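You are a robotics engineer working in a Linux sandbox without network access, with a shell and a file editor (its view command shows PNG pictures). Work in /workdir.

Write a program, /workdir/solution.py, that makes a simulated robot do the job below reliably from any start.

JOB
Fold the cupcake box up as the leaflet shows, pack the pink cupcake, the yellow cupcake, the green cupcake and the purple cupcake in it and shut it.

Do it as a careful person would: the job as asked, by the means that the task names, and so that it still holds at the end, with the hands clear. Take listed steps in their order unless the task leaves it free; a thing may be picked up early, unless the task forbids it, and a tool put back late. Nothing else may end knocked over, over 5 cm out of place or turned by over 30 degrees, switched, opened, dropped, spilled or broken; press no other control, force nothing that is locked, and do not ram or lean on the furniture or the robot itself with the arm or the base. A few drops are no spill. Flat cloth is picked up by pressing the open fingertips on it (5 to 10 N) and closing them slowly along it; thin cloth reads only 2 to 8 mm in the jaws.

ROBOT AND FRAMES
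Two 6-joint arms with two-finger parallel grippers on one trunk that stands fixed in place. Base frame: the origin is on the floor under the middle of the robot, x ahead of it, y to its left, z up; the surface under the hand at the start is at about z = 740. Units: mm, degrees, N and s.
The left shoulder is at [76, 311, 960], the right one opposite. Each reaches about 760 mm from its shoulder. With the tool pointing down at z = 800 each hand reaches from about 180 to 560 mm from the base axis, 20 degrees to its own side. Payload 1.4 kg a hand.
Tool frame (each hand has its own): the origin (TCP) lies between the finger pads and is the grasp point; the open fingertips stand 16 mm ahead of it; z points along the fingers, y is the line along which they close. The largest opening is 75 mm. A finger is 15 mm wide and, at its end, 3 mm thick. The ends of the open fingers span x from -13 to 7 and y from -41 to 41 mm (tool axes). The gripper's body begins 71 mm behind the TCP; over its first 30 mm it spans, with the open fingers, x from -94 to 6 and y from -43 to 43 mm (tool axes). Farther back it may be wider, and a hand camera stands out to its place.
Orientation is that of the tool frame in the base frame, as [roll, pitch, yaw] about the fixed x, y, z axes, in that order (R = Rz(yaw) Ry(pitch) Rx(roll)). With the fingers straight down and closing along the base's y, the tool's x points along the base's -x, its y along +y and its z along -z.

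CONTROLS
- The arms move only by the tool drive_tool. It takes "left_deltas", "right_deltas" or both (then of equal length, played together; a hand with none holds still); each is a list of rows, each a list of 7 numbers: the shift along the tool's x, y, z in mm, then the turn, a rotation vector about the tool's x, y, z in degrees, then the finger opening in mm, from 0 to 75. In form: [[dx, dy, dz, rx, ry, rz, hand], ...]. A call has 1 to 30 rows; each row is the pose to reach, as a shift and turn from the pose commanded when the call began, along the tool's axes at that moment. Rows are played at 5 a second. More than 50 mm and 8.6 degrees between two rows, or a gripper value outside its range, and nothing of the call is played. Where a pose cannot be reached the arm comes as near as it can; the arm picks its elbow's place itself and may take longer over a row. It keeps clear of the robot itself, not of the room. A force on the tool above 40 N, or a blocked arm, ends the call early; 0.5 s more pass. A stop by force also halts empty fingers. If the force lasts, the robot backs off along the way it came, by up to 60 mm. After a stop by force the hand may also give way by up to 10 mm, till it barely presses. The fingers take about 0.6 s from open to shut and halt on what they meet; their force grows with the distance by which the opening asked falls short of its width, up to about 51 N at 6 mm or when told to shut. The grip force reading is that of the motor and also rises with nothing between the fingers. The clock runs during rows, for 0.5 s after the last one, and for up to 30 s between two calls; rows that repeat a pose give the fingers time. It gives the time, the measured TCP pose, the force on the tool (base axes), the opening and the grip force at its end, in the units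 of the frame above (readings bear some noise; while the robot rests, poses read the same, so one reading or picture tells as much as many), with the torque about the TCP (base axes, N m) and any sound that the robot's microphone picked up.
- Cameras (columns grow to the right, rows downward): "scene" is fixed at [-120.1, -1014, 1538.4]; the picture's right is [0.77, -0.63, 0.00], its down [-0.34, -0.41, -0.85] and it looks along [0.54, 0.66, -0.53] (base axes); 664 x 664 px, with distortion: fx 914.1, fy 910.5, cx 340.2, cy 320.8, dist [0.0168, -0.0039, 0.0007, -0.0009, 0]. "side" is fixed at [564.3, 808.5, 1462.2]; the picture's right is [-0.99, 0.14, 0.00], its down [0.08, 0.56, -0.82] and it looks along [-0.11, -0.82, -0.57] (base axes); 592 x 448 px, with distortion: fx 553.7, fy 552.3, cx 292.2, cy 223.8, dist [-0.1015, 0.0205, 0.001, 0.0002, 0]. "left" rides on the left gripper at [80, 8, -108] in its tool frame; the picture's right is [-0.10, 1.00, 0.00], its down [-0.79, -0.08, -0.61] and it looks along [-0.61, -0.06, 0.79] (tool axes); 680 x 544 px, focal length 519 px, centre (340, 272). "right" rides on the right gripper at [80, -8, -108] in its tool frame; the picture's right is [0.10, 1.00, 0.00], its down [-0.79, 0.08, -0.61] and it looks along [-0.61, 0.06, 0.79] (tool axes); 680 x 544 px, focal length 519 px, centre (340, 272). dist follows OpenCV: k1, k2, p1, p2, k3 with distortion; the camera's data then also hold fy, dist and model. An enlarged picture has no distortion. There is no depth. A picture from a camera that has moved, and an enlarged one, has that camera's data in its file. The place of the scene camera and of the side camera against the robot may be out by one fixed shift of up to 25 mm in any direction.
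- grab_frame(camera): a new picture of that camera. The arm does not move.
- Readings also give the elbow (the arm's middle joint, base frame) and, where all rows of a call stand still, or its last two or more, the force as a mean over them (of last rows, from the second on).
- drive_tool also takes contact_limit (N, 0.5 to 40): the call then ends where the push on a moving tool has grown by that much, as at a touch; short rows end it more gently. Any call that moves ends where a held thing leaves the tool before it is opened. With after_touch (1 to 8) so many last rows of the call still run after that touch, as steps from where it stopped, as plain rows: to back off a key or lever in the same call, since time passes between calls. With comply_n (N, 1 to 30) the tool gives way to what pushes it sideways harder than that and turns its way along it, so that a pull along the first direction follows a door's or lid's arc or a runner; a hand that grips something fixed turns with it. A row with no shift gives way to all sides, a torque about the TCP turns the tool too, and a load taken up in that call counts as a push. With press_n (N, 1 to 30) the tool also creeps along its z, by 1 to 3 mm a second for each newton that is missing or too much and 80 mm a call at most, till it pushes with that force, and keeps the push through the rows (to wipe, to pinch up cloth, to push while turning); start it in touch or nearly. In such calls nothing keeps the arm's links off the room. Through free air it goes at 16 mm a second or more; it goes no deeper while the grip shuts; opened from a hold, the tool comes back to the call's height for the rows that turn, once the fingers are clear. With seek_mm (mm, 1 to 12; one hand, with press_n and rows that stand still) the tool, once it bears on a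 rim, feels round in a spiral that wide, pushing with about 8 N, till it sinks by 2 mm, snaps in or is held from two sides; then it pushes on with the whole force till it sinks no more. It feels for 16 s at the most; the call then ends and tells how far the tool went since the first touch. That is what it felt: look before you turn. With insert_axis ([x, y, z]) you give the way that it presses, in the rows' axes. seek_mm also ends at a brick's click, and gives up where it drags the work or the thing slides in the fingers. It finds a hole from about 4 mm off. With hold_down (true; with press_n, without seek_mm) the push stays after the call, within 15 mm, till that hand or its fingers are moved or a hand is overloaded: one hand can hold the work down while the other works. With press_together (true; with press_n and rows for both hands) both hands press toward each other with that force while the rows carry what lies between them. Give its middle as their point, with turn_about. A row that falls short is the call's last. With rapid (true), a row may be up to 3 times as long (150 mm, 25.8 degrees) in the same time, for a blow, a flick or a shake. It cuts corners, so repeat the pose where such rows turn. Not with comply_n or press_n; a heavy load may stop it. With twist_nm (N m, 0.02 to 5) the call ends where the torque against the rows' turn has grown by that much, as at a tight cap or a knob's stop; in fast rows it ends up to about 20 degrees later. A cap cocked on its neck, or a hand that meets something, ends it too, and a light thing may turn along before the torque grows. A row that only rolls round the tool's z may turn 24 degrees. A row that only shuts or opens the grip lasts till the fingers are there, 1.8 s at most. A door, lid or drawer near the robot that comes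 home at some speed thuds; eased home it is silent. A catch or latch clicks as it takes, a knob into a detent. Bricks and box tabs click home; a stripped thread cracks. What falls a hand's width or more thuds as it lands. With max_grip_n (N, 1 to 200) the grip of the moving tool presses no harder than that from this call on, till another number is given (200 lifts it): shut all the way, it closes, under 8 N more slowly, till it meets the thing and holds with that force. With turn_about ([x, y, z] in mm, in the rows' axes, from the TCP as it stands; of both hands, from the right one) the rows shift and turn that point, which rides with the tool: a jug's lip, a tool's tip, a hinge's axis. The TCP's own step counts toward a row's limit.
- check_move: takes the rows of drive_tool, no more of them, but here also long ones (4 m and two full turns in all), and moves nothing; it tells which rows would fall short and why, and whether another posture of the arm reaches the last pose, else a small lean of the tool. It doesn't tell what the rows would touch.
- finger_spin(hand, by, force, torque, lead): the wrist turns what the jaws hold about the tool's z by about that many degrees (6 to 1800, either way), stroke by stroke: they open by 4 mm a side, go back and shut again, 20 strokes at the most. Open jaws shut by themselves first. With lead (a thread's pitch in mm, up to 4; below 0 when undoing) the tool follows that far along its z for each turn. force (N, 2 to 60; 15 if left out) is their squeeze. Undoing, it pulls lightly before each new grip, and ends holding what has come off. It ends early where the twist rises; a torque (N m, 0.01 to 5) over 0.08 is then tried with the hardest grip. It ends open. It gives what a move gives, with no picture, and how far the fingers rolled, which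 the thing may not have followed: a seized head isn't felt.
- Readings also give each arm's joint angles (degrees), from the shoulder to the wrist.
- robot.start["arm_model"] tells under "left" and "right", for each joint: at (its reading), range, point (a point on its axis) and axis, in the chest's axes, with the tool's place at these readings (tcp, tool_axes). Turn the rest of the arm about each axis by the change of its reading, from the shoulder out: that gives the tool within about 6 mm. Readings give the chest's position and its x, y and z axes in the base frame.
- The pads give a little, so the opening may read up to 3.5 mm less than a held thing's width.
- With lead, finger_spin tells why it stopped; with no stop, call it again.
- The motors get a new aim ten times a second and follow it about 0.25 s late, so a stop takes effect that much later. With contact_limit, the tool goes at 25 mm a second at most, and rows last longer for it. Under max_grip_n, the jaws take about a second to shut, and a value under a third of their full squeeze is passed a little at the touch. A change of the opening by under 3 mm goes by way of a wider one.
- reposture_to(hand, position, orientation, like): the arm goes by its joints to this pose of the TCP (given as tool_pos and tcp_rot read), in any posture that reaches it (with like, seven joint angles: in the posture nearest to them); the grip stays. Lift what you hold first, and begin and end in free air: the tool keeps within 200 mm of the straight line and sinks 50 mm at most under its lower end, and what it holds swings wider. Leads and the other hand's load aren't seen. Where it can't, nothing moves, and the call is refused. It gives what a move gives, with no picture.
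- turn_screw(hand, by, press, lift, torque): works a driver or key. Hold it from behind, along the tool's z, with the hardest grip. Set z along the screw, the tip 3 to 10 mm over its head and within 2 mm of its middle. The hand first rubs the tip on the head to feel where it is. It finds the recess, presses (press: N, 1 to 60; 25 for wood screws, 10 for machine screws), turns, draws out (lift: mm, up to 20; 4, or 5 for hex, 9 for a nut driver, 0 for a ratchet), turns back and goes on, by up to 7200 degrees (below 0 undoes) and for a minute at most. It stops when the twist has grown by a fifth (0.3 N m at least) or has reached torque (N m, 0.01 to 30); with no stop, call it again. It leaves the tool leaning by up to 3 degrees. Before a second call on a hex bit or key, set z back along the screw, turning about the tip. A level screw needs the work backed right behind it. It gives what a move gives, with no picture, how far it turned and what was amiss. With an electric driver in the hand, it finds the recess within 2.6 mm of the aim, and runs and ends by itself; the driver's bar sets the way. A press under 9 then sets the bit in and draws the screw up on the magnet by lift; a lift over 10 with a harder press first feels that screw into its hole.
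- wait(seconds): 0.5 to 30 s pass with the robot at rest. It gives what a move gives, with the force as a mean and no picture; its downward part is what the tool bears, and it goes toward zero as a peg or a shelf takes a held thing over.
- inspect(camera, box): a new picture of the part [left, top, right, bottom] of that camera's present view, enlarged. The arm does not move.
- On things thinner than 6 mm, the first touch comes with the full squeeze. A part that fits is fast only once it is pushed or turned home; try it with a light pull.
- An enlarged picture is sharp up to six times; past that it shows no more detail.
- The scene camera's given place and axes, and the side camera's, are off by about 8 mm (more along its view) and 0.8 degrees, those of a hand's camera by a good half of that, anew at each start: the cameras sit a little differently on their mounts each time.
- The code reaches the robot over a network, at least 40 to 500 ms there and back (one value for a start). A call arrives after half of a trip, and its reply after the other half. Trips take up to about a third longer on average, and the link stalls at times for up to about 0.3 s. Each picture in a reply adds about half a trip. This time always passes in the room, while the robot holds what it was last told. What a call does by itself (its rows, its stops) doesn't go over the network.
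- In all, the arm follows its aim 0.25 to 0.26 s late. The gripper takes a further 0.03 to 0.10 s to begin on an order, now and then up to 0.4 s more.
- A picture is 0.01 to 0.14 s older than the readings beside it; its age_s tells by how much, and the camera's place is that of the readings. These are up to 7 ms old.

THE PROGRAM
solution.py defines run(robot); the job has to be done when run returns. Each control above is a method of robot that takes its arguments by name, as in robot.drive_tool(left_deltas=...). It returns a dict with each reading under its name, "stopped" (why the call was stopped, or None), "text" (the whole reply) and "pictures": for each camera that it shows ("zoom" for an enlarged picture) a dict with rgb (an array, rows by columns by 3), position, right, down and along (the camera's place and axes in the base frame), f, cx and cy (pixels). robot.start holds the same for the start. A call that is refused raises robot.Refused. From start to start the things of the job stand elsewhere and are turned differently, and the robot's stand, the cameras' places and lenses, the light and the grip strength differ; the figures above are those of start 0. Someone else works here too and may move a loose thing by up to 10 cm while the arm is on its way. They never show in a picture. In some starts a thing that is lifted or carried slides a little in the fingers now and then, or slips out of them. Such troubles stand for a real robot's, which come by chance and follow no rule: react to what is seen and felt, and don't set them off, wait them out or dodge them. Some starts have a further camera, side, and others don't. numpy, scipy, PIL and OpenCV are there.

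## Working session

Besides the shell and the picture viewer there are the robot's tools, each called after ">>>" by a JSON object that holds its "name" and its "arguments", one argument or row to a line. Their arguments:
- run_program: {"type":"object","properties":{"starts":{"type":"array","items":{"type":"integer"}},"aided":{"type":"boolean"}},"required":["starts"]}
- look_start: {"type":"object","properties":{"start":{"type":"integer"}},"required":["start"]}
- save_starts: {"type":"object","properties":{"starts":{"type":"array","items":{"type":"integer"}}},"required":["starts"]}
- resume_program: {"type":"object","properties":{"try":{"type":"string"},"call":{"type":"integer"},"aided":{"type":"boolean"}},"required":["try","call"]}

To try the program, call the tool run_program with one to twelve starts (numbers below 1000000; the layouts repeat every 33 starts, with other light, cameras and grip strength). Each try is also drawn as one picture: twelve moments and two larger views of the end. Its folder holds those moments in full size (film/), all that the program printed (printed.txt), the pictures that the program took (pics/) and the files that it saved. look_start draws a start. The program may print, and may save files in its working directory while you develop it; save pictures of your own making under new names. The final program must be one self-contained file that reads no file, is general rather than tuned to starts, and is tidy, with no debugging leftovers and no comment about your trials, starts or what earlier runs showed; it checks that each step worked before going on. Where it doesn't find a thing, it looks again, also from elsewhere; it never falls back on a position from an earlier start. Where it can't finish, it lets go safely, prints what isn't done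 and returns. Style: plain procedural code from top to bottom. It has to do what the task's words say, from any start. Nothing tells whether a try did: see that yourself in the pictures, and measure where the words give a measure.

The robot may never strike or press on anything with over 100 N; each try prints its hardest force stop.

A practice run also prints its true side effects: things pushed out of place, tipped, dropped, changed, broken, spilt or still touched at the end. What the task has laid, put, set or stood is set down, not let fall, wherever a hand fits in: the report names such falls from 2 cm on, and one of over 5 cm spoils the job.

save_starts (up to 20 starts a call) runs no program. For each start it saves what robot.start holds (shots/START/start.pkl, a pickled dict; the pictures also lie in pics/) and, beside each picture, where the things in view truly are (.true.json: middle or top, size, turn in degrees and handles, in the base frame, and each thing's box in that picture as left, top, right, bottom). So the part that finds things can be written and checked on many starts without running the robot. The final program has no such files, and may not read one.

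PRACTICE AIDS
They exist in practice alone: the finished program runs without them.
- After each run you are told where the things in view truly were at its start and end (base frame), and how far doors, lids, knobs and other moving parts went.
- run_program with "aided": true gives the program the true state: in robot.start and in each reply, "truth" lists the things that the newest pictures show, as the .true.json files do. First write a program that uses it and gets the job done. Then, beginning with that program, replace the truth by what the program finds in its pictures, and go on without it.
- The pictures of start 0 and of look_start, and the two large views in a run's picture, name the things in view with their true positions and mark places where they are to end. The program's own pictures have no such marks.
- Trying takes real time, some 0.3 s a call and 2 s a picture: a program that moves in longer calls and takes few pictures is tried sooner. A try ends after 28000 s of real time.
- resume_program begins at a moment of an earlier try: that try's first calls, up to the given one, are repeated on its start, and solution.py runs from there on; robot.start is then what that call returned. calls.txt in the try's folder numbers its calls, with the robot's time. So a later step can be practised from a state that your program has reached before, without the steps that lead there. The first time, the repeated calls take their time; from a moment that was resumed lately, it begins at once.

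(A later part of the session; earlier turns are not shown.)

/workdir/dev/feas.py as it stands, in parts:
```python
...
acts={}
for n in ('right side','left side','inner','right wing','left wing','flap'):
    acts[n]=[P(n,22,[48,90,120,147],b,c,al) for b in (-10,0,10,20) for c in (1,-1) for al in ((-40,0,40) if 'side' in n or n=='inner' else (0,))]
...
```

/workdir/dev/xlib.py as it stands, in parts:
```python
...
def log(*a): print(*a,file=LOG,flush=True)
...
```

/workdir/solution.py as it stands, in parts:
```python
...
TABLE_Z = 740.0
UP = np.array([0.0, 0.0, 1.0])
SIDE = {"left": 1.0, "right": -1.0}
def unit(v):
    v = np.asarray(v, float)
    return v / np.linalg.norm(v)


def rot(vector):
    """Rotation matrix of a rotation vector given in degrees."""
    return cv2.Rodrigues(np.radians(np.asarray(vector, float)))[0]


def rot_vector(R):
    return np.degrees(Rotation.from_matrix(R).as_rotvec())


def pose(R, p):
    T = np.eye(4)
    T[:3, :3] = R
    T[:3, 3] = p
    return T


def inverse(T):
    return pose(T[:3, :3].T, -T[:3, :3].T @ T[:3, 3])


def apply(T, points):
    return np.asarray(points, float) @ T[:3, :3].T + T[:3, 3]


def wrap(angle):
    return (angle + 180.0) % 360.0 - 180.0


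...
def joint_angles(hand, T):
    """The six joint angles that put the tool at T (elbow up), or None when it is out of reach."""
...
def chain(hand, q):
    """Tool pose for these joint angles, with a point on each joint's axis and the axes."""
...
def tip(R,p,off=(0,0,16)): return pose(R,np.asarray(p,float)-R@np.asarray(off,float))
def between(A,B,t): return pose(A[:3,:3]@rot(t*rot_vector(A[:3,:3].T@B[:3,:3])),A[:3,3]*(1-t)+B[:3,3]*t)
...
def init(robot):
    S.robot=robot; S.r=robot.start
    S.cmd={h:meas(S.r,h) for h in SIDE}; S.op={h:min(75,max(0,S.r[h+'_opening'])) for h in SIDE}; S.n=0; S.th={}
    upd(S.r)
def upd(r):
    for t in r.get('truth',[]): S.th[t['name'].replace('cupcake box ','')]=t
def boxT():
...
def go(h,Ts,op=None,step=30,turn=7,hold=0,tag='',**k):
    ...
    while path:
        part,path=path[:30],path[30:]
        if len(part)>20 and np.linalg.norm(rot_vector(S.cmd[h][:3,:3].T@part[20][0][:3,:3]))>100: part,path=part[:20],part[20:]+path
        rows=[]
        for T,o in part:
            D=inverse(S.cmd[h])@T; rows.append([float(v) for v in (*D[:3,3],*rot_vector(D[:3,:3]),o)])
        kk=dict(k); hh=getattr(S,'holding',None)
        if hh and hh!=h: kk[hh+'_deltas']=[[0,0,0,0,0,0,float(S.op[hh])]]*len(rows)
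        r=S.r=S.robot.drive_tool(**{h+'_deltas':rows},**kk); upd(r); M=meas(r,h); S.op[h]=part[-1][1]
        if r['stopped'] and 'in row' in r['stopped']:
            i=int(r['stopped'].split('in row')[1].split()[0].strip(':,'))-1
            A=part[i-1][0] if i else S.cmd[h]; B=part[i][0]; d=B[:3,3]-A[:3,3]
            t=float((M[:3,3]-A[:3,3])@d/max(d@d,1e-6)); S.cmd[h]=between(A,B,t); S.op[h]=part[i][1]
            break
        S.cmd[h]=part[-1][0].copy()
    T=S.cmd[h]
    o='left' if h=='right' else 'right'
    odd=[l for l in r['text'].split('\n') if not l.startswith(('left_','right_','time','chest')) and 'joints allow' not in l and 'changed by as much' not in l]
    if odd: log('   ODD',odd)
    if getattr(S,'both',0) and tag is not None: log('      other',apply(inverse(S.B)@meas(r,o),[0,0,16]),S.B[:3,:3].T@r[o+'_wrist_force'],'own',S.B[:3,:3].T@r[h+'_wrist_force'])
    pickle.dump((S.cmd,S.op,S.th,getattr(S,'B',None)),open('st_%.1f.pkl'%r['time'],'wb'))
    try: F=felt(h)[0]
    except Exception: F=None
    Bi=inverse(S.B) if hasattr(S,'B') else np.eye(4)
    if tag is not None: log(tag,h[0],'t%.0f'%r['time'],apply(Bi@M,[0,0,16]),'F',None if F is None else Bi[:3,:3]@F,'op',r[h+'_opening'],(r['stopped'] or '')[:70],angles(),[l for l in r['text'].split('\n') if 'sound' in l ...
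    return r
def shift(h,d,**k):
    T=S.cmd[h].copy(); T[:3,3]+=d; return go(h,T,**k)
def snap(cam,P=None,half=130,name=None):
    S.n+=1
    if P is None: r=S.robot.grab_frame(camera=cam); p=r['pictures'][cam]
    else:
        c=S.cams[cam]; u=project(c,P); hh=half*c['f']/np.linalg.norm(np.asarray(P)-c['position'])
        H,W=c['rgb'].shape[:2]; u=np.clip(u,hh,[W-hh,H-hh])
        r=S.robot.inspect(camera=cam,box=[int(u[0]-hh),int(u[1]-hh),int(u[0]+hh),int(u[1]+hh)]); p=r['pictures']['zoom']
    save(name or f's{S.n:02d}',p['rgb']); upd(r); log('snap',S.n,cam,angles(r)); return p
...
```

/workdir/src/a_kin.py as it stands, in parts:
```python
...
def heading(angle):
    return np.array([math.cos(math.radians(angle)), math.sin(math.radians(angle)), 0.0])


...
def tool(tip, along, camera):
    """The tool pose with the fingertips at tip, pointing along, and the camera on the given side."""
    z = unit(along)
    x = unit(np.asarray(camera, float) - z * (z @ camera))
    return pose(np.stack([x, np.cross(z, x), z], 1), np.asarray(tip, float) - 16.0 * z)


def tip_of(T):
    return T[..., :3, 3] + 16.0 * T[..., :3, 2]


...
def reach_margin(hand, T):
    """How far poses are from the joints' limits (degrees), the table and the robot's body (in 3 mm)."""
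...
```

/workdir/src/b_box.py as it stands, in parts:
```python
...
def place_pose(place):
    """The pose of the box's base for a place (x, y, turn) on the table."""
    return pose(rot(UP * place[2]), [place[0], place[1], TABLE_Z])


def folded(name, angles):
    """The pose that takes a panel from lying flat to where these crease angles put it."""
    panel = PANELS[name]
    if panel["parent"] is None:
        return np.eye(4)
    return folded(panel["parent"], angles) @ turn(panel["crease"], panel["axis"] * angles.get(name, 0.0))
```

View /workdir/pics/m.png

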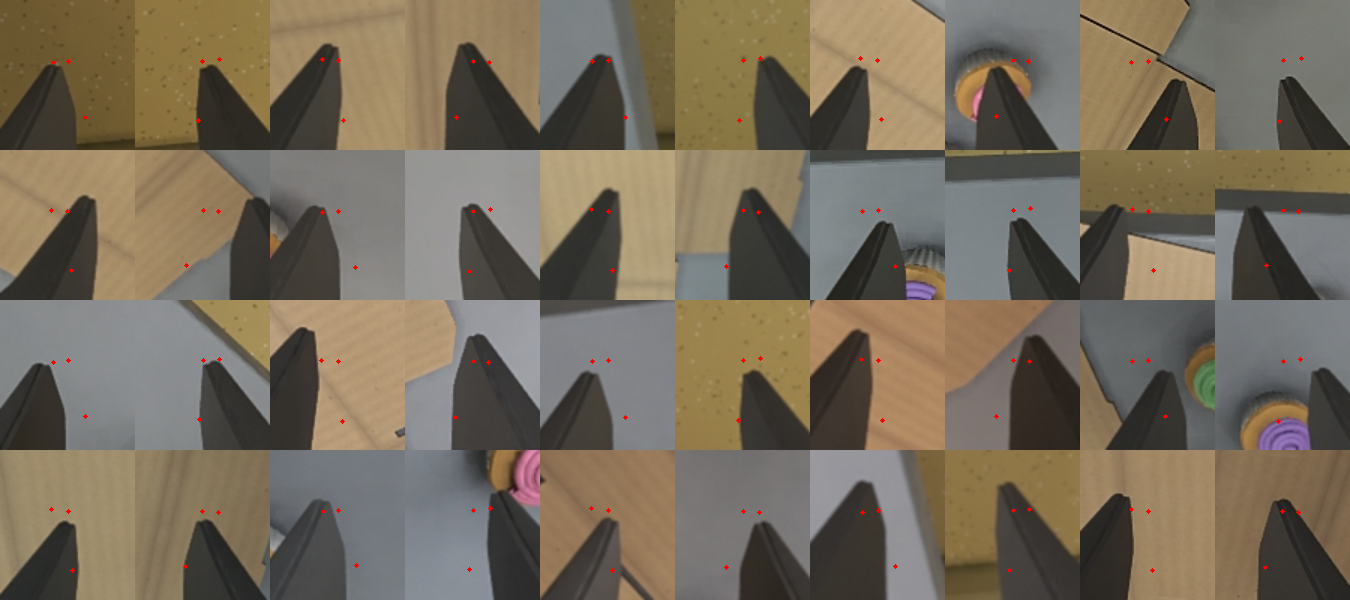

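```bash
cd /workdir; cat > dev/col.py <<'E'
exec(open('src/a_kin.py').read()+open('src/b_box.py').read())
import pickle,json,glob
np.set_printoptions(precision=2,suppress=True,linewidth=200)
def project(c,P):
    R=np.stack([c['right'],c['down'],c['along']]); K=np.array([[c['f'],0,c['cx']],[0,c.get('fy',c['f']),c['cy']],[0,0,1]])
    return cv2.projectPoints((np.asarray(P,float).reshape(-1,3)-c['position'])@R.T,np.zeros(3),np.zeros(3),K,np.asarray(c.get('dist',np.zeros(5)),float))[0][:,0]
H=np.zeros((4,500,500,3),np.uint8)
for s in range(20):
    st=pickle.load(open(f'shots/{s}/start.pkl','rb')); out=f'{s:2d}'
    for i,cam in enumerate(('scene','side','left','right')):
        if cam not in st['pictures']: continue
        im=cv2.GaussianBlur(st['pictures'][cam]['rgb'].astype(np.float32),(0,0),1.2)+2
        a=np.log(im[...,0]/im[...,2]); b=np.log(im[...,0]/im[...,1]); v=im.mean(-1)
        g=(abs(a)<.25)&(abs(b)<.15)&(v>70)&(v<200)
        if g.sum()<2000: continue
        a0,b0=np.median(a[g]),np.median(b[g]); k=(a-a0>.35)&((b-b0)/(a-a0+1e-9)>.31)&(v>50)
        out+=f' | {cam[:2]} grey {a0:5.2f} {b0:5.2f} v{np.median(v[g]):3.0f}'+(f' card {np.median(a[k])-a0:.2f} {np.median(b[k])-b0:.2f} v{np.median(v[k]):3.0f}' if k.sum()>2000 else ' '*20)
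        m=v>55; x=np.clip(((a-a0)[m]*200+150).astype(int),0,499); y=np.clip((300-(b-b0)[m]*400).astype(int),0,499)
        h=np.zeros((500,500)); np.add.at(h,(y,x),1); H[i,...,1]=np.maximum(H[i,...,1],np.clip(np.log1p(h)*40,0,255))
    print(out)
for h in H: h[::40,:,2]=120; h[:,30::40,2]=120; h[300,:,0]=255; h[:,150,0]=255
cv2.imwrite('pics/m.png',np.hstack([H[0],H[1],np.maximum(H[2],H[3])]))
E
python dev/col.py | cut -c1-200
```

```text
 0 | sc grey  0.02 -0.02 v119 card 0.40 0.16 v 98 | si grey  0.07  0.04 v119 card 0.47 0.19 v115 | le grey  0.05  0.01 v118                     | ri grey -0.02 -0.03 v129 card 0.47 0.18 v141
 1 | sc grey  0.03  0.00 v125 card 0.45 0.17 v123 | si grey -0.02 -0.03 v132 card 0.42 0.16 v120 | le grey -0.06 -0.04 v127                     | ri grey -0.03 -0.03 v134 card 0.47 0.18 v150
 2 | sc grey  0.01  0.02 v132 card 0.47 0.18 v119 | si grey  0.08  0.02 v117 card 0.45 0.17 v111 | le grey  0.05 -0.02 v118 card 0.47 0.18 v131 | ri grey -0.01 -0.02 v124 card 0.47 0.18 v141
 3 | sc grey -0.04 -0.03 v120 card 0.47 0.18 v116 | si grey  0.06  0.02 v126 card 0.44 0.17 v111 | le grey  0.03  0.01 v142 card 0.48 0.18 v148 | ri grey -0.09 -0.07 v120 card 0.46 0.18 v154
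 4 | sc grey -0.18 -0.10 v136 card 0.47 0.18 v135 | si grey -0.08 -0.03 v132 card 0.44 0.16 v135 | le grey -0.08 -0.06 v134 card 0.44 0.18 v154 | ri grey -0.06 -0.03 v143 card 0.44 0.18 v155
 5 | sc grey -0.05 -0.03 v142 card 0.47 0.18 v142 | si grey  0.04  0.02 v147 card 0.44 0.16 v150 | le grey -0.03 -0.02 v137 card 0.47 0.18 v140 | ri grey -0.04 -0.01 v149 card 0.46 0.18 v152
 6 | sc grey -0.06 -0.02 v110 card 0.48 0.20 v115 | si grey  0.03  0.02 v124 card 0.43 0.17 v105 | le grey -0.04 -0.01 v128                     | ri grey  0.10  0.07 v122 card 0.47 0.18 v134
 7 | sc grey  0.06  0.02 v116 card 0.48 0.19 v110 | si grey  0.08  0.02 v146 card 0.39 0.16 v122 | le grey -0.05 -0.03 v118 card 0.47 0.18 v127 | ri grey -0.10 -0.07 v115 card 0.47 0.18 v135
 8 | sc grey -0.01 -0.02 v110 card 0.40 0.16 v 87 | si grey -0.00 -0.03 v142 card 0.38 0.15 v 85 | le grey -0.09 -0.04 v135 card 0.59 0.25 v120 | ri grey  0.02  0.02 v119 card 0.49 0.20 v122
 9 | sc grey  0.08  0.05 v135 card 0.43 0.16 v128 | si grey  0.05  0.02 v143 card 0.37 0.15 v129 | le grey -0.03  0.01 v151                     | ri grey -0.00 -0.00 v110 card 0.47 0.18 v132
10 | sc grey -0.04 -0.01 v140 card 0.47 0.18 v133 | si grey -0.03 -0.00 v148 card 0.46 0.18 v146 | le grey  0.01  0.03 v150 card 0.48 0.18 v140 | ri grey -0.05 -0.02 v152 card 0.46 0.18 v160
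11 | sc grey  0.02 -0.04 v121 card 0.49 0.19 v117 | si grey  0.13  0.02 v141 card 0.39 0.15 v118 | le grey  0.07 -0.01 v114 card 0.47 0.18 v135 | ri grey  0.03 -0.03 v122 card 0.46 0.18 v149
12 | sc grey  0.04 -0.00 v138 card 0.43 0.17 v130 | si grey  0.02 -0.01 v114 card 0.47 0.17 v126 | le grey -0.01 -0.02 v126 card 0.48 0.18 v143 | ri grey  0.02 -0.01 v119 card 0.49 0.19 v130
13 | sc grey  0.05  0.02 v159 card 0.44 0.17 v156 | si grey  0.01 -0.01 v160 card 0.45 0.17 v159 | le grey -0.04 -0.04 v163 card 0.48 0.18 v155 | ri grey -0.03 -0.04 v142 card 0.45 0.18 v167
14 | sc grey  0.04 -0.01 v128 card 0.42 0.17 v113 | si grey  0.15  0.04 v155 card 0.39 0.16 v105 | le grey  0.00 -0.02 v133 card 0.36 0.12 v178 | ri grey -0.05 -0.04 v131 card 0.48 0.18 v132
15 | sc grey  0.11  0.02 v146 card 0.44 0.17 v145 | si grey  0.04 -0.02 v123 card 0.47 0.18 v139 | le grey  0.08  0.01 v136 card 0.48 0.18 v137 | ri grey  0.04 -0.02 v108 card 0.45 0.18 v137
16 | sc grey  0.04  0.01 v113 card 0.49 0.19 v116 | si grey  0.08  0.01 v126 card 0.39 0.16 v104 | le grey  0.01  0.00 v110                     | ri grey  0.01 -0.02 v115 card 0.48 0.19 v124
17 | sc grey -0.02  0.01 v 98 card 0.48 0.19 v 98 | si grey -0.10 -0.05 v121 card 0.47 0.19 v123 | le grey -0.16 -0.09 v120 card 0.48 0.19 v125 | ri grey -0.15 -0.07 v122 card 0.48 0.19 v131
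18 | sc grey -0.03 -0.01 v112 card 0.49 0.20 v112 | si grey  0.01  0.01 v120 card 0.45 0.18 v107 | le grey -0.04 -0.00 v119 card 0.51 0.20 v112 | ri grey -0.10 -0.06 v120 card 0.49 0.20 v120
19 | sc grey  0.06 -0.01 v122 card 0.49 0.19 v112 | si grey  0.04 -0.01 v121 card 0.47 0.18 v125 | le grey  0.01 -0.03 v132 card 0.48 0.19 v130 | ri grey -0.06 -0.07 v106 card 0.47 0.18 v126
```

View /workdir/pics/m.png

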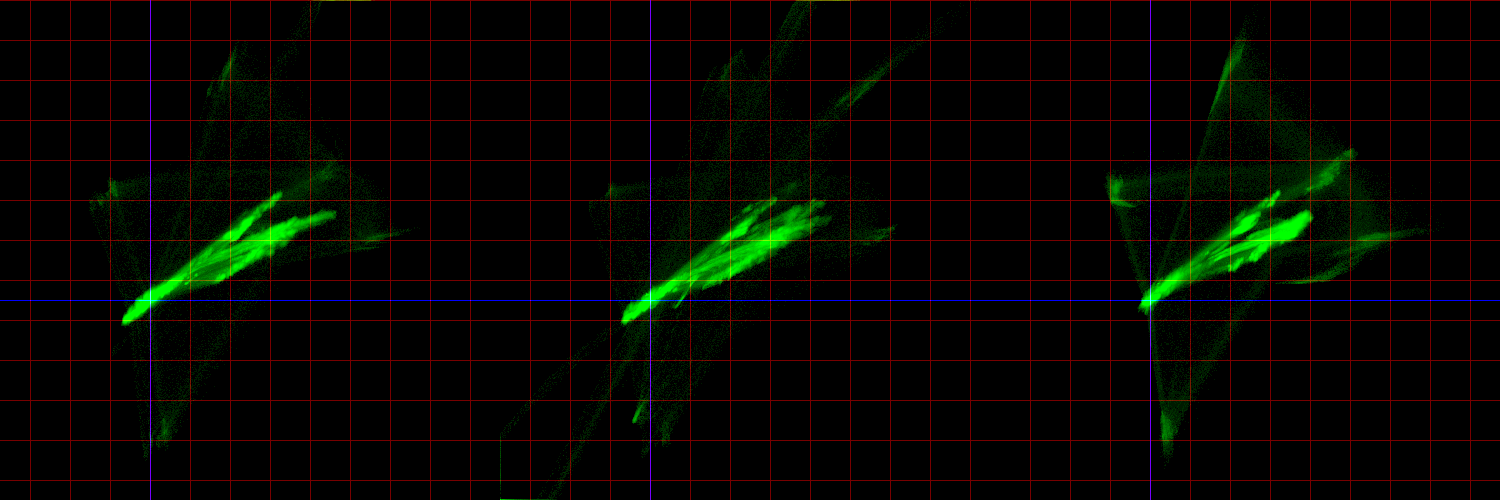

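```bash
cd /workdir; cat > src/c_arm.py <<'E'


# ---------------------------------------------------------------- moving the arms

STIFFNESS = np.array([80.0, 80.0, 80.0, 10.0, 10.0, 10.0])  # N m per radian
OPEN = 75.0
NO_FORCE = np.zeros(3)
ARM = {}


class Trouble(Exception):
    """A step did not go as it should."""


def step(T, opening, force=NO_FORCE, finger=0.0):
    """A tool pose and opening, with the force to exert at the tips' middle or (finger +-1) at one tip."""
    return T, float(opening), np.asarray(force, float), float(finger)


def moved(B, steps):
    return [step(B @ T, opening, B[:3, :3] @ force, finger) for T, opening, force, finger in steps]


def read_pose(reading, hand):
    R = Rotation.from_euler("xyz", reading[hand + "_tcp_rot"], degrees=True).as_matrix()
    return pose(R, reading[hand + "_tool_pos"])


def camera_pose(picture):
    return pose(np.stack([picture["right"], picture["down"], picture["along"]], 1), picture["position"])


def start_arms(robot):
    for hand in SIDE:
        T = read_pose(robot.start, hand)
        mount = inverse(T) @ camera_pose(robot.start["pictures"][hand])
        ARM[hand] = {"aim": T, "step": step(T, OPEN), "reading": robot.start, "offsets": np.zeros(6),
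                     "given mount": mount, "mount": mount, "fingers": None}


def corrected(hand, T, offsets):
    return chain(hand, joint_angles(hand, T) + offsets)[0]


def tool_pose(hand):
    """Where the tool truly is."""
    return corrected(hand, read_pose(ARM[hand]["reading"], hand), ARM[hand]["offsets"])


def jaw_gap(hand):
    return ARM[hand]["reading"][hand + "_opening"]


def aim_for(hand, target):
    """The pose to command: the joints are springs, so a force is asked for by aiming beyond the contact."""
    T, opening, force, finger = target
    q = joint_angles(hand, T)
    _, points, axes = chain(hand, q)
    torque = np.cross(axes, (apply(T, [0.0, finger * opening / 2, 16.0]) - points) / 1000.0) @ force
    return chain(hand, q + np.degrees(torque / STIFFNESS) - ARM[hand]["offsets"])[0]


def blend(a, b, t):
    return step(between(a[0], b[0], t), *(u * (1 - t) + v * t for u, v in zip(a[1:], b[1:])))


def drive(robot, hand, steps, pace=1.0, rest=0, **options):
    """Takes one hand through the steps; pace 1 is as fast as rows may go, and rest rows follow at the end."""
    arm = ARM[hand]
    rows, last, last_aim = [], arm["step"], arm["aim"]
    for target in steps:
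        D = inverse(last_aim) @ aim_for(hand, target)
        size = max(np.linalg.norm(D[:3, 3]) / 42.0, np.linalg.norm(rot_vector(D[:3, :3])) / 7.2, 0.01)
        count = math.ceil(size / pace)
        for i in range(count):
            last_row = blend(last, target, (i + 1) / count)
            rows.append((aim_for(hand, last_row), last_row))
        last, last_aim = target, rows[-1][0]
    rows += [rows[-1]] * rest
    for first in range(0, len(rows), 24):
        part = rows[first:first + 24]
        deltas = [inverse(arm["aim"]) @ aim for aim, _ in part]
        deltas = [[*map(float, D[:3, 3]), *map(float, rot_vector(D[:3, :3])), row[1]] for D, (_, row) in zip(deltas, part)]
        reading = robot.drive_tool(**{hand + "_deltas": deltas}, **options)
        for each in ARM.values():
            each["reading"] = reading
        arm["aim"], arm["step"] = part[-1]
        if reading["stopped"] or "would meet" in reading["text"] or "out of reach" in reading["text"]:
            for name, each in ARM.items():
                each["aim"], each["step"] = read_pose(reading, name), step(tool_pose(name), each["step"][1])
            raise Trouble("the %s arm was held up: %s" % (hand, reading["stopped"] or "it fell short"))
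    return reading


def raised(T, height):
    return shift(UP * max(0.0, TABLE_Z + height - tip_of(T)[2])) @ T


def route(hand, start, end, height):
    """Poses from start up to a height, across by the joints, and to above end."""
    a, b = joint_angles(hand, raised(start, height)), joint_angles(hand, raised(end, height))
    count = max(1, math.ceil(np.abs(b - a).max() / 20.0))
    return [raised(chain(hand, a + (b - a) * i / count)[0], height) for i in range(count + 1)]


def travel(robot, hand, target, height=120.0):
    T, opening = ARM[hand]["step"][:2]
    poses = route(hand, T, target[0], height)
    drive(robot, hand, [step(poses[0], opening)] + [step(P, target[1]) for P in poses[1:]] + [target])


def park(robot, hand):
    s = SIDE[hand]
    travel(robot, hand, step(tool([300.0, 430.0 * s, 1010.0], -UP, heading(180.0 - 20.0 * s)), OPEN))
E
cat > src/d_see.py <<'E'


# ---------------------------------------------------------------- pictures

CARD_COLOUR = np.array([0.47, 0.18])  # log(R/B) and log(R/G), against the grey table
CAST = {}


def view_of(picture, camera):
    """A picture without distortion, with its colours measured against grey, and its camera's true pose."""
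    K = np.array([[picture["f"], 0, picture["cx"] - 0.5], [0, picture.get("fy", picture["f"]), picture["cy"] - 0.5], [0, 0, 1.0]])
    rgb = picture["rgb"]
    if picture.get("dist") is not None:
        rgb = cv2.undistort(rgb, K, np.asarray(picture["dist"], float))
    rgb = cv2.GaussianBlur(rgb.astype(np.float32), (0, 0), 0.8) + 2.0
    view = {"K": K, "C": camera_pose(picture), "value": rgb.mean(-1), "seen": np.ones(rgb.shape[:2], bool), "rgb": rgb}
    if camera in ARM:
        arm = ARM[camera]
        view["read"] = view["C"] @ inverse(arm["given mount"])
        view["C"] = corrected(camera, view["read"], arm["offsets"]) @ arm["mount"]
        if arm["fingers"] is not None:
            view["seen"] = ~arm["fingers"]
    colour = np.log(rgb[..., :1] / rgb[..., [2, 1]])
    if camera not in CAST:
        middle = cv2.warpPerspective(np.ones((100, 150), np.uint8), table_homography(view, (300, -450), 4.0), rgb.shape[1::-1])
        grey = (np.abs(colour) < [0.27, 0.16]).all(-1) & (view["value"] > 75) & (view["value"] < 200)
        grey = grey & (middle > 0) if (grey & (middle > 0)).sum() > 1500 else grey
        CAST[camera] = np.median(colour[grey], axis=0) if grey.any() else np.zeros(2)
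    view["colour"] = colour - CAST[camera].astype(np.float32)
    warm, red = view["colour"][..., 0], view["colour"][..., 1]
    view["card"] = (warm > 0.3) & (warm < 0.72) & (np.abs(red - 0.4 * warm) < 0.04) & (view["value"] > 35)
    return view


def grab(robot, camera):
    return view_of(robot.grab_frame(camera=camera)["pictures"][camera], camera)


def project(view, points, C=None):
    local = apply(inverse(view["C"] if C is None else C), points) @ view["K"].T
    return local[..., :2] / np.maximum(local[..., 2:], 1.0)


def table_homography(view, corner, cell, height=0.0):
    """Takes a map's column (along y) and row (along x) to the picture's pixels."""
    to_world = np.array([[0, cell, corner[0]], [cell, 0, corner[1]], [0, 0, TABLE_Z + height], [0, 0, 1.0]])
    return view["K"] @ inverse(view["C"])[:3] @ to_world


MAP_CORNER, MAP_CELL, MAP_SHAPE = np.array([-100.0, -900.0]), 4.0, (325, 425)


def from_above(view, image, height=0.0):
    """An image of this view drawn on the map of the table; zero where the camera does not see."""
    H = table_homography(view, MAP_CORNER, MAP_CELL, height)
    rows, columns = np.indices(MAP_SHAPE)
    ahead = H[2, 0] * columns + H[2, 1] * rows + H[2, 2] > 50.0
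    return ahead * cv2.warpPerspective(image.astype(np.float32) * view["seen"], H, MAP_SHAPE[::-1],
                                       flags=cv2.INTER_LINEAR | cv2.WARP_INVERSE_MAP)


def sample(image, pixels, outside=0.0):
    return ndimage.map_coordinates(image, [pixels[..., 1], pixels[..., 0]], order=1, cval=outside, output=float)


def find_blank(views, near=None, radius=60.0, turns=range(-180, 180, 4)):
    """The place where the flat blank's outline best fits the card in these views, and how well (1 at most)."""
    evidence = sum(from_above(v, 2.0 * v["card"] - (v["value"] > 65), CARD) for v in views)
    evidence = np.clip(evidence, -1, 1).astype(np.float32)
    allowed = np.ones(MAP_SHAPE, bool)
    if near is not None:
        allowed = np.linalg.norm(np.indices(MAP_SHAPE).transpose(1, 2, 0) * MAP_CELL + MAP_CORNER - near[:2], axis=-1) < radius
    best = (-1.0, None)
    for angle in turns:
        shape = np.zeros((191, 191), np.uint8)
        for panel in PANELS.values():
            cells = (panel["outline"] @ rot(UP * angle).T)[:, 1::-1] / MAP_CELL + 95
            cv2.fillPoly(shape, [np.round(cells * 16).astype(np.int32)], 1, shift=4)
        inner = shape - cv2.erode(shape, np.ones((13, 13), np.uint8)) * 0.7
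        template = (inner - (cv2.dilate(shape, np.ones((11, 11), np.uint8)) - shape)).astype(np.float32)
        score = cv2.filter2D(evidence, -1, template, borderType=cv2.BORDER_CONSTANT) * allowed / np.abs(template).sum()
        cell = np.unravel_index(score.argmax(), MAP_SHAPE)
        if score[cell] > best[0]:
            best = (score[cell], np.array([*(MAP_CORNER + MAP_CELL * np.array(cell)), angle]))
    return best[1], best[0]


def panel_edges(panel, spacing=4.0):
    """Points along a flat panel's outline, and the way out at each."""
    points, normals = [], []
    for a, b in zip(panel["outline"], np.roll(panel["outline"], -1, 0)):
        length = np.linalg.norm(b - a)
        for along in np.arange(3.0, length - 2.5, spacing) if length > 9 else []:
            points.append(a + (b - a) * along / length)
            normals.append(np.cross(b - a, UP) / length)
    return np.array(points).reshape(-1, 3), np.array(normals).reshape(-1, 3)


EDGES = {name: panel_edges(panel) for name, panel in PANELS.items()}


def silhouette(view, place, angles):
    mask = np.zeros(view["value"].shape, np.uint8)
    for name, panel in PANELS.items():
        corners = np.vstack([panel["outline"] + UP * CARD / 2, panel["outline"] - UP * CARD / 2])
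        pixels = project(view, apply(place_pose(place) @ folded(name, angles), corners))
        cv2.fillConvexPoly(mask, cv2.convexHull(np.round(np.clip(pixels, -3000, 3000) * 16).astype(np.int32)), 1, shift=4)
    return mask


def outline_matches(view, place, angles, reach):
    """Points of the box's silhouette, each with the pixel, within reach, where card gives way to table."""
    mask = silhouette(view, place, angles)
    warmth = view["rgb"][..., 0] - view["rgb"][..., 2]
    span = np.arange(-reach - 3, reach + 3.1, 0.5)
    matches, expected = {}, 0
    for name, (points, normals) in EDGES.items():
        T = place_pose(place) @ folded(name, angles)
        pixels = project(view, apply(T, points))
        along = project(view, apply(T, points + np.cross(UP, normals))) - pixels
        across = along[:, ::-1] * [1, -1] / np.maximum(np.linalg.norm(along, axis=1, keepdims=True), 1e-6)
        across *= np.where(sample(mask, pixels + 7 * across) > sample(mask, pixels - 7 * across), -1, 1)[:, None]
        for way in (UP, normals * (np.abs((points - PANELS[name]["crease"]) @ PANELS[name]["out"]) < 0.1)[:, None]):
            outward = ((project(view, apply(T, points + way)) - pixels) * across).sum(1)
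            points = points + way * np.sign(outward)[:, None] * CARD / 2 * (1.0 if way is UP else 0.0)
        pixels = project(view, apply(T, points))
        line = pixels[:, None] + span[None, :, None] * across[:, None]
        free = (sample(mask, pixels[:, None] + np.linspace(3, max(reach, 9), 4)[None, :, None] * across[:, None]).max(1) < 0.5)
        free &= sample(view["seen"], line[:, ::4]).min(1) > 0.99
        if not free.any():
            continue
        line, points, pixels, across = line[free], points[free], pixels[free], across[free]
        profile = sample(warmth, line)
        fall = (profile[:, :-4] - profile[:, 4:])[:, 4:-4]
        fall *= (sample(view["card"], line)[:, :-12] > 0.5) & (sample(view["colour"][..., 0], line)[:, 12:] < 0.25)
        peak = np.clip(fall.argmax(1), 1, fall.shape[1] - 2)
        before, top, after = (fall[np.arange(len(peak)), peak + i] for i in (-1, 0, 1))
        offset = span[6:-6][peak] + np.clip(0.25 * (before - after) / np.minimum(before - 2 * top + after, -1e-6), -0.25, 0.25)
        good = top > 7
        matches[name] = (points[good], (pixels + offset[:, None] * across)[good], across[good])
        expected += free.sum()
    return matches, expected


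def outline_errors(view, matches, place, angles, C):
    B = place_pose(place)
    return np.concatenate([np.zeros(0)] + [((project(view, apply(B @ folded(name, angles), points), C) - pixels) * across).sum(1)
                                           for name, (points, pixels, across) in matches.items()])


def fit_camera(view, place):
    """Moves the view's camera till the flat blank fits its picture. Returns the matches, or None if it does not fit."""
    for reach in (30, 18, 9, 5, 3):
        matches, expected = outline_matches(view, place, {}, reach)

        def errors(x):
            C = view["C"] @ pose(rot(x[:3]), x[3:])
            return np.r_[outline_errors(view, matches, place, {}, C), x[:3] * 0.5, x[3:] * 0.1]

        fit = least_squares(errors, np.zeros(6), loss="cauchy", f_scale=max(reach / 8, 0.6))
        view["C"] = view["C"] @ pose(rot(fit.x[:3]), fit.x[3:])
    close = (np.abs(fit.fun[:-6]) < 1.0).sum()
    return matches if close > max(70, 0.55 * expected) else None


def find_fingers(views):
    """The mask of a hand's own open fingers, dark in all its views, and the pixels of their tips."""
    relative = np.max([v["value"] / np.median(v["value"][:180]) for v in views], axis=0)
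    dark = ndimage.binary_opening(relative < 0.62, iterations=2)
    mask, tips = np.zeros(dark.shape, np.uint8), []
    for left, right in ((0, 340), (340, 680)):
        labels = ndimage.label(dark[110:420, left:right])[0]
        if not labels.any():
            return None, None
        rows, columns = np.nonzero(labels == np.bincount(labels.ravel())[1:].argmax() + 1)
        pixels = np.stack([columns + left, rows + 110], 1)
        cv2.fillConvexPoly(mask, cv2.convexHull(np.vstack([pixels, [[left * 2, 420]]]).astype(np.int32)), 1)
        tips.append([pixels[rows <= rows.min() + 3, 0].mean(), rows.min() + 109.5])
    mask[410:] = 1
    return ndimage.binary_dilation(mask, iterations=5), np.array(tips)


def calibrate(sightings, tips, place):
    """Finds both arms' joint offsets, their cameras' mounts and the blank's place from fitted views of the blank."""
    def errors(x):
        out = []
        for hand, (offsets, mount) in zip(SIDE, x[:24].reshape(2, 2, 6)):
            M = ARM[hand]["given mount"] @ pose(rot(mount[:3]), mount[3:])
            out += [offsets / 2.0, mount[:3] / 0.4, mount[3:] / 3.5]
            for view, seen_from in sightings[hand]:
                T = place_pose(x[24:]) @ seen_from @ inverse(M)
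                model = corrected(hand, view["read"], offsets)
                out += [(tip_of(T) - tip_of(model)) / [1.8, 1.8, 1.4], rot_vector(T[:3, :3] @ model[:3, :3].T) / 0.4]
            if tips.get(hand) is not None:
                out.append((project(sightings[hand][0][0], [[6.5, -39.0, 16.0], [6.5, 39.0, 16.0]], M) - tips[hand]).ravel() / 2.0)
        return np.concatenate(out)

    fit = least_squares(errors, np.r_[np.zeros(24), place], loss="soft_l1", f_scale=1.5)
    for hand, (offsets, mount) in zip(SIDE, fit.x[:24].reshape(2, 2, 6)):
        ARM[hand]["offsets"] = offsets
        ARM[hand]["mount"] = ARM[hand]["given mount"] @ pose(rot(mount[:3]), mount[3:])
    return fit.x[24:]


def viewpoints(hand, target, distance):
    """Reachable tool poses whose camera sees the target above the fingers."""
    poses = []
    for angle in range(-180, 180, 20):
        for pitch in (-20, 0, 20):
            for roll in (-25, 0, 25):
                T = pose(rot(UP * angle) @ rot(X * roll) @ rot(Y * pitch) @ tool(NO_FORCE, -UP, X)[:3, :3], NO_FORCE)
                poses.append(shift(target - apply(T @ ARM[hand]["mount"], distance * unit([0.0, -0.27, 1.0]))) @ T)
    poses = np.array(poses)
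    return poses[reach_margin(hand, poses) > 8.0]
E
cat > dev/h.py <<'E'

# ================= dev harness
import pickle, json, os, time as _time
np.set_printoptions(precision=1, suppress=True, linewidth=220)
LOG=open('log.txt','w')
def log(*a): print(*a,file=LOG,flush=True)
TH={}; D={'calls':0,'n':0}
BOX=globals().get('BOX',{})
def _upd(r):
    for t in r.get('truth',[]) or []: TH[t['name'].replace('cupcake box ','')]=t
NAMES={'front wall':'front','wall top':'rim','inner wall':'inner','back wall':'back','lid':'lid','lid flap':'flap','right lid wing':'right wing','left lid wing':'left wing'}
SHORT={'front':'F','rim':'T','inner':'I','back':'B','lid':'L','flap':'P'}
def true_angles(): return {NAMES.get(k,k):t['now'] for k,t in TH.items() if 'now' in t}
def true_place(): b=TH['cupcake box']; return np.array([*b['centre'][:2],b['yaw']])
def tstr(r=None):
    if 'cupcake box' not in TH: return ''
    b=TH['cupcake box']; a=true_angles(); old=D.get('old',{}); s=''
    key=(*b['centre'],b['yaw'],b['tilt'])
    if key!=old.get('box'): s+='box(%d,%d,%d,%d t%d) '%key
    for k,v in a.items():
        if abs(v-old.get(k,0))>0.7: s+='%s=%.0f '%(SHORT.get(k) or ''.join(w[0] for w in k.split()),v); old[k]=v
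    old['box']=key; D['old']=old
    return s
class Proxy:
    def __init__(s,r): s.r=r; s.start=r.start; s.Refused=r.Refused; _upd(r.start)
    def __getattr__(s,n):
        f=getattr(s.r,n)
        def g(**k):
            r=f(**k); D['calls']+=1; _upd(r); D['t']=r.get('time',D.get('t',0)); D['last']=r
            if n=='grab_frame':
                D['n']+=1; p=r['pictures'][k['camera']]
                ok,jpg=cv2.imencode('.jpg',np.ascontiguousarray(p['rgb'][...,::-1]),[1,95]); open('s%03d.jpg'%D['n'],'wb').write(jpg.tobytes())
                pickle.dump(({a:b for a,b in p.items() if a!='rgb'},k['camera'],dict(TH),{h:{a:b for a,b in ARM[h].items() if a not in('reading','fingers')} for h in ARM},dict(CAST),dict(BOX)),open('s%03d.pkl'%D['n'],'wb'))
            if n in('drive_tool','wait'):
                odd=[l for l in r['text'].split('\n') if not l.startswith(('left_','right_','time','chest')) and 'joints allow' not in l]
                if odd: log('   ODD',str(odd)[:300])
            return r
        return g
def say(tag,*hands):
    out=[tag,'t%.0f'%D.get('t',0)]
    Bi=inverse(place_pose(true_place())) if 'cupcake box' in TH else np.eye(4)
    for h in hands:
        r=ARM[h]['reading']; out+=[h[0],apply(Bi,tip_of(tool_pose(h))).round(),'F',(-Bi[:3,:3]@r[h+'_wrist_force']).round(),'w%.0f'%r[h+'_opening']]
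    log(*out,tstr())
def mark(name):
    pickle.dump((ARM,CAST,BOX,TH,D),open('ck_%s.pkl'%name,'wb')); log('MARK',name,'call',D['calls'])
def restore(run,name):
    a,c,b,t,d=pickle.load(open('/workdir/runs/%s/ck_%s.pkl'%(run,name),'rb')); ARM.update(a); CAST.update(c); BOX.update(b); t.update(TH); TH.update(t); D.update(d)
def zoom(robot,cam,P,half=170):
    c=pickle.load(open('/workdir/shots/%d/start.pkl'%D['start'],'rb'))['pictures'][cam]
    d=np.asarray(P,float)-c['position']; z=d@c['along']; u=np.array([c['f']*(d@c['right'])/z+c['cx'],c['f']*(d@c['down'])/z+c['cy']]); hh=half*c['f']/z
    H,W=c['rgb'].shape[:2]; u=np.clip(u,hh,[W-hh,H-hh]); D['z']=D.get('z',0)+1
    r=robot.inspect(camera=cam,box=[int(u[0]-hh),int(u[1]-hh),int(u[0]+hh),int(u[1]+hh)]); cv2.imwrite('z%02d.jpg'%D['z'],np.ascontiguousarray(r['pictures']['zoom']['rgb'][...,::-1]))
E
cat > mk.sh <<'E'
#!/bin/bash
cd /workdir; cat src/[a-f]*.py dev/h.py "$@" > solution.py; python -m py_compile solution.py
E
cat > dev/t_find.py <<'E'
import glob
exec(''.join(open(f).read() for f in sorted(glob.glob('src/[a-f]*.py'))))
import pickle,json,time
np.set_printoptions(precision=1,suppress=True)
class R: pass
for s in range(20):
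    R.start=pickle.load(open(f'shots/{s}/start.pkl','rb')); CAST.clear(); start_arms(R)
    d=json.load(open(glob.glob(f'shots/{s}/pics/*scene.true.json')[0])); d=d if isinstance(d,list) else d['things']
    b=[t for t in d if t['name']=='cupcake box']; tr=np.array([*b[0]['centre'][:2],b[0]['yaw']]) if b else np.zeros(3)
    t=time.time(); v=view_of(R.start['pictures']['scene'],'scene'); p,q=find_blank([v]); e=p-tr; e[2]=wrap(e[2]); out=[s,e,round(float(q),2),CAST['scene'].round(2).tolist()]
    for h in SIDE:
        v=view_of(R.start['pictures'][h],h)
        p2,q=find_blank([v],tr,50,np.arange(-10,11,2)+tr[2])
        if q>.25:
            m=fit_camera(v,p2); e=p2-tr; out+=[h,e,round(float(q),2),m and sum(len(x[0]) for x in m.values())]
    print(*out,'%.1fs'%(time.time()-t))
E
python dev/t_find.py
```

```text
0 [-9. -4. -1.] 0.8 [-0.09000000357627869, -0.05999999865889549] right [-9. -4. -2.] 0.49 177 1.7s
1 [-28. -15.   1.] 0.77 [-0.0, -0.019999999552965164] right [-20. -19.   2.] 0.47 186 1.9s
2 [ 7. -7.  0.] 0.87 [-0.009999999776482582, -0.0] left [-37.   1.  -8.] 0.28 111 right [-13.  17.  -2.] 0.51 157 3.0s
3 [-8. 10. -1.] 0.89 [-0.05999999865889549, -0.03999999910593033] right [-12.   6.   2.] 0.46 137 1.8s
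4 [20. -2.  1.] 0.89 [-0.18000000715255737, -0.10000000149011612] right [24. 42.  2.] 0.46 166 1.9s
5 [ 10. -18.  -1.] 0.83 [-0.05999999865889549, -0.029999999329447746] right [22. 34.  0.] 0.51 169 1.6s
6 [-12.   4.   1.] 0.91 [-0.07000000029802322, -0.029999999329447746] right [-20. -12.   0.] 0.52 193 1.7s
7 [-8.  3. -1.] 0.89 [0.05000000074505806, 0.009999999776482582] left [36. -5.  6.] 0.26 79 right [ 0. 11. -4.] 0.56 203 2.0s
8 [  7. -12.  -2.] 0.83 [-0.10000000149011612, -0.05999999865889549] right [ -9. -20.  -4.] 0.34 107 1.7s
9 [-5. -5.  2.] 0.86 [0.029999999329447746, 0.019999999552965164] right [ 3. 11.  2.] 0.52 130 2.0s
10 [ 3. 22. -1.] 0.89 [-0.05000000074505806, -0.019999999552965164] left [ 43. -14.   6.] 0.29 80 right [ 7. 22.  0.] 0.67 None 1.9s
11 [ 5. 22. -2.] 0.87 [0.019999999552965164, -0.05000000074505806] right [-35. -34.   0.] 0.48 224 1.6s
12 [12. -9.  1.] 0.92 [-0.019999999552965164, -0.03999999910593033] left [-24.   3.  -2.] 0.43 156 right [20. 19.  0.] 0.49 184 2.0s
13 [ -47. -123.  175.] 0.62 [0.029999999329447746, 0.009999999776482582] right [ 1. 17. -4.] 0.42 140 1.6s
14 [-7. -6.  0.] 0.78 [-0.019999999552965164, -0.03999999910593033] right [  5. -10.  -2.] 0.4 131 1.7s
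15 [ -6. -25.   3.] 0.76 [0.07999999821186066, 0.009999999776482582] right [-6. -9.  2.] 0.44 138 1.7s
16 [-20.  10.   1.] 0.85 [0.029999999329447746, 0.009999999776482582] right [36. 34. -2.] 0.39 109 1.9s
17 [18. 10.  0.] 0.92 [-0.03999999910593033, -0.0] right [10. 22.  0.] 0.48 181 2.1s
18 [-30. -20.   1.] 0.8 [-0.03999999910593033, -0.009999999776482582] right [-6. 20.  0.] 0.5 167 2.1s
19 [13. 31. -1.] 0.93 [0.05999999865889549, -0.009999999776482582] left [-11.  -5.  -2.] 0.26 83 right [ -7. -13.   2.] 0.45 128 2.3s
```

```bash
cd /workdir; python - <<'E'
import re
s=open('src/d_see.py').read()
old=s[s.index("        for way in (UP, normals"):s.index("        pixels = project(view, apply(T, points))\n        line")]
s=s.replace(old,"""        outward = ((project(view, apply(T, points + UP)) - pixels) * across).sum(1)
        points = points + np.sign(outward)[:, None] * UP * CARD / 2
""")
open('src/d_see.py','w').write(s)
E
cat > dev/x_cal.py <<'E'
def shown(hand, poses, points):
    """The share of the points that each tool pose's camera sees past the fingers."""
    C = poses @ ARM[hand]["mount"]
    local = np.einsum("nji,nkj->nki", C[:, :3, :3], points[None] - C[:, None, :3, 3])
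    u, v = (local[..., i] / np.maximum(local[..., 2], 1.0) * 519.0 for i in (0, 1))
    fingers = (v > -100) & (np.abs(u) > 115) & (np.abs(u) < 270 + v)
    return ((np.abs(u) < 320) & (v > -255) & (v < 125) & ~fingers).mean(1)


def calibration_poses(hand, place, count=5):
    B = place_pose(place)
    outline = apply(B, np.vstack([points for name, (points, _) in EDGES.items() if name not in ("base", "back", "lid")]))[::5]
    poses = np.vstack([viewpoints(hand, apply(B, [0, y, 0]), d) for y in (-120, 0, 120, 240) for d in (300, 380, 480)])
    tips = tip_of(poses)
    poses = poses[(tips[:, 2] > TABLE_Z + 110) & (tips[:, 0] < 560) & (tips[:, 1] * SIDE[hand] > -220)]
    merit = np.minimum(shown(hand, poses, outline), 0.6) - (tip_of(poses)[:, 2] - TABLE_Z) / 1000.0
    poses = poses[merit > merit.max() - 0.2]
    q = joint_angles(hand, poses)
    chosen = [int(merit[merit > merit.max() - 0.2].argmax())]
    while len(chosen) < count:
        apart = np.linalg.norm((q[:, None] - q[chosen]) * [1, 1, 1, 1, 1, 0.5], axis=-1).min(1)
        chosen.append(int(apart.argmax()))
    return poses[sorted(chosen, key=lambda i: q[i, 5])]


def survey(robot, place):
    sightings, tips = {}, {}
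    for hand in SIDE:
        views = []
        for T in calibration_poses(hand, place):
            travel(robot, hand, step(T, OPEN))
            views.append(grab(robot, hand))
        park(robot, hand)
        ARM[hand]["fingers"], tips[hand] = find_fingers(views)
        sightings[hand] = []
        for view in views:
            view["seen"] = ~ARM[hand]["fingers"]
            found, q = find_blank([view], place, 90.0, place[2] + np.arange(-10, 11, 2))
            m = fit_camera(view, found)
            log(hand, joint_angles(hand, view["read"]).round(), found, '%.2f' % q, m and sum(len(x[0]) for x in m.values()))
            if m:
                sightings[hand].append((view, inverse(place_pose(found)) @ view["C"]))
    place = calibrate(sightings, tips, place)
    for hand in SIDE:
        log(hand, ARM[hand]['offsets'], (inverse(ARM[hand]['given mount']) @ ARM[hand]['mount'])[:3, 3], tips[hand].ravel())
        for view, S in sightings[hand]:
            T = place_pose(place) @ S @ inverse(ARM[hand]['mount']); M = corrected(hand, view['read'], ARM[hand]['offsets'])
            log('   ', tip_of(T) - tip_of(M), rot_vector(T[:3, :3] @ M[:3, :3].T), 'raw', tip_of(T) - tip_of(view['read']))
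    return place
E
cat > dev/e11.py <<'E'
def run(robot):
    robot=Proxy(robot); D['start']=10; start_arms(robot)
    for h in SIDE: park(robot,h)
    place,q=find_blank([grab(robot,'scene')]); log(place,q,true_place())
    place=survey(robot,place); log(place,true_place()); BOX['place']=place; BOX['bias']=place-true_place()
    say('done'); mark('cal')
E
./mk.sh dev/x_cal.py dev/e11.py; cat > sl.sh <<'E'
#!/bin/bash
cd /workdir; d=$(ls -d runs/* | tail -${2:-1} | head -1); cat $d/log.txt | sed 's/\.0\b//g; s/\. / /g; s/\.\]/]/g; s/  */ /g; s/, /,/g; s/\[ /[/g; s/-0\b\([] ]\)/0\1/g' | cut -c1-${1:-170}
E
```

```text
(no output)
```

>>> {"name": "run_program", "arguments": {
  "starts": [10],
  "aided": true
}}

```text
start 10: the program ran to its end; ended at 58 s after 25 calls; force stops 0; side effects: none; picture: runs/029_start10/film.png
truly, at the start (base frame, mm): cupcake box middle [413.0, -6.0, 741.0], turned 173.0 degrees; pink cupcake middle [633.0, 80.0, 761.0], turned -125.0 degrees; cupcake box inside top [413.0, -8.0, 743.0], turned 173.0 degrees; yellow cupcake middle [400.0, 282.0, 761.0], turned 117.0 degrees; green cupcake middle [640.0, 235.0, 761.0], turned -166.0 degrees; purple cupcake middle [444.0, 352.0, 761.0], turned 5.0 degrees; cupcake box right back ear middle [297.0, -99.0, 741.0], turned to 0.0 degrees (shut 90.0, open 0.0); cupcake box right side middle [311.0, 7.0, 741.0], turned to -0.0 degrees (shut 90.0, open 0.0); cupcake box back wall middle [399.0, -113.0, 741.0], turned to -0.0 degrees (shut 90.0, open 0.0); cupcake box right lid wing middle [293.0, -207.0, 741.0], turned to 0.0 degrees (shut 90.0, open 0.0); cupcake box right front ear middle [325.0, 114.0, 741.0], turned to -0.0 degrees (shut 90.0, open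 0.0); cupcake box lid middle [385.0, -215.0, 741.0], turned to -0.0 degrees (shut 90.0, open 0.0); cupcake box front wall middle [427.0, 101.0, 741.0], turned to -0.0 degrees (shut 90.0, open 0.0); cupcake box inner wall middle [435.0, 160.0, 741.0], turned to -0.0 degrees (shut 90.0, open 0.0); cupcake box wall top middle [431.0, 131.0, 741.0], turned to -0.0 degrees (shut 90.0, open 0.0); cupcake box left back ear middle [501.0, -126.0, 741.0], turned to 0.0 degrees (shut 90.0, open 0.0)
truly, at the end (base frame, mm): cupcake box middle [413.0, -6.0, 741.0], turned 173.0 degrees; pink cupcake middle [633.0, 80.0, 761.0], turned -125.0 degrees; cupcake box inside top [413.0, -8.0, 743.0], turned 173.0 degrees; yellow cupcake middle [400.0, 282.0, 761.0], turned 117.0 degrees; green cupcake middle [640.0, 235.0, 761.0], turned -166.0 degrees; purple cupcake middle [444.0, 352.0, 761.0], turned 5.0 degrees; cupcake box lid flap middle [373.0, -313.0, 741.0], turned to 0.0 degrees (shut 90.0, open 0.0); cupcake box right lid wing middle [293.0, -207.0, 741.0], turned to 0.0 degrees (shut 90.0, open 0.0); cupcake box lid middle [385.0, -215.0, 741.0], turned to -0.0 degrees (shut 90.0, open 0.0); cupcake box left lid wing middle [477.0, -231.0, 741.0], turned to 0.0 degrees (shut 90.0, open 0.0); cupcake box inner wall middle [435.0, 160.0, 741.0], turned to -0.0 degrees (shut 90.0, open 0.0); cupcake box right front ear middle [325.0, 114.0, 741.0], turned to -0.0 degrees (shut 90.0, open 0.0); cupcake box wall top middle [431.0, 131.0, 741.0], turned to -0.0 degrees (shut 90.0, open 0.0); cupcake box right back ear middle [297.0, -99.0, 741.0], turned to 0.0 degrees (shut 90.0, open 0.0); cupcake box back wall middle [399.0, -113.0, 741.0], turned to -0.0 degrees (shut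 90.0, open 0.0); cupcake box front wall middle [427.0, 101.0, 741.0], turned to -0.0 degrees (shut 90.0, open 0.0)
truly, parts that move: cupcake box right back ear turns from 90 (shut) to 0 (open) degrees: 0 at the start, 0 to 0 on the way, 0 at the end; cupcake box right side turns from 90 (shut) to 0 (open) degrees: -0 at the start, -0 to -0 on the way, -0 at the end; cupcake box back wall turns from 90 (shut) to 0 (open) degrees: -0 at the start, -0 to -0 on the way, -0 at the end; cupcake box right lid wing turns from 90 (shut) to 0 (open) degrees: 0 at the start, 0 to 0 on the way, 0 at the end; cupcake box right front ear turns from 90 (shut) to 0 (open) degrees: -0 at the start, -0 to -0 on the way, -0 at the end; cupcake box lid turns from 90 (shut) to 0 (open) degrees: -0 at the start, -0 to -0 on the way, -0 at the end; cupcake box front wall turns from 90 (shut) to 0 (open) degrees: -0 at the start, -0 to -0 on the way, -0 at the end; cupcake box inner wall turns from 90 (shut) to 0 (open) degrees: -0 at the start, -0 to -0 on the way, -0 at the end
```

```bash
cd /workdir; ./sl.sh
```

```text
[416 12 172] 0.37488246 [413 -6 173]
left [35 -18 133 37 103 -103] [448 -44 178] 0.41 127
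left [1 45 69 76 60 -58] [436 -12 174] 0.64 150
left [5 15 112 42 67 27] [452 -20 178] 0.32 89
left [52 42 68 71 110 92] [412 -56 180] 0.34 122
left [44 4 131 27 115 104] [444 -32 178] 0.21 88
right [-31 -55 133 78 70 -91] [392 4 176] 0.69 219
right [-17 24 104 62 60 -55] [416 20 174] 0.64 181
right [68 14 79 80 121 -49] [400 0 174] 0.50 113
right [51 -43 131 68 110 -18] [404 12 174] 0.65 165
right [63 36 85 39 115 102] [440 4 174] 0.38 100
left [-2.3 0.1 0.6 4.4 1.8 -0.9] [-2.6 0.6 1.4] [207.3 216.5 498.1 193.5]
 [-1.5 2.4 -1.6] [0 0.1 0 ] raw [-11.1 29.3 -12.1]
 [1.2 0.1 0.2] [0.1 -0.3 -0.4] raw [-18.1 20.9 1.9]
 [1 1.3 2.8] [0 0.3 0.2] raw [-16.3 20.4 -2.5]
 [1 -2.1 -1.1] [0.4 -0.1 0.3] raw [3.6 31.5 -2.5]
 [-1.6 -0.8 0.7] [0.1 -0.1 -0.4] raw [-7.2 30.3 -8.3]
right [1.7 0.5 -1 1.2 0.1 1.1] [-3.9 -6.1 1.1] [216.9 218.5 500.6 242.5]
 [-0.6 1.1 -0.4] [0 -0.6 -0.1] raw [-2.2 6.6 1.8]
 [3.4 -0.3 0.9] [0 0.1 0 ] raw [3.5 9 3.4]
 [-0.8 0 -0.9] [-0.2 -0.4 -0.3] raw [-9.7 5.6 0.9]
 [-0.7 -1.5 0.3] [0.1 -0.1 0.1] raw [-4.5 1.7 3 ]
 [-0.3 0 -0.8] [-0.1 -0.2 0.1] raw [-13.3 8.1 -0.5]
[404.9 10.1 174.7] [413 -6 173]
done t58 box(413,-6,741,173 t0) 
MARK cal call 25
```

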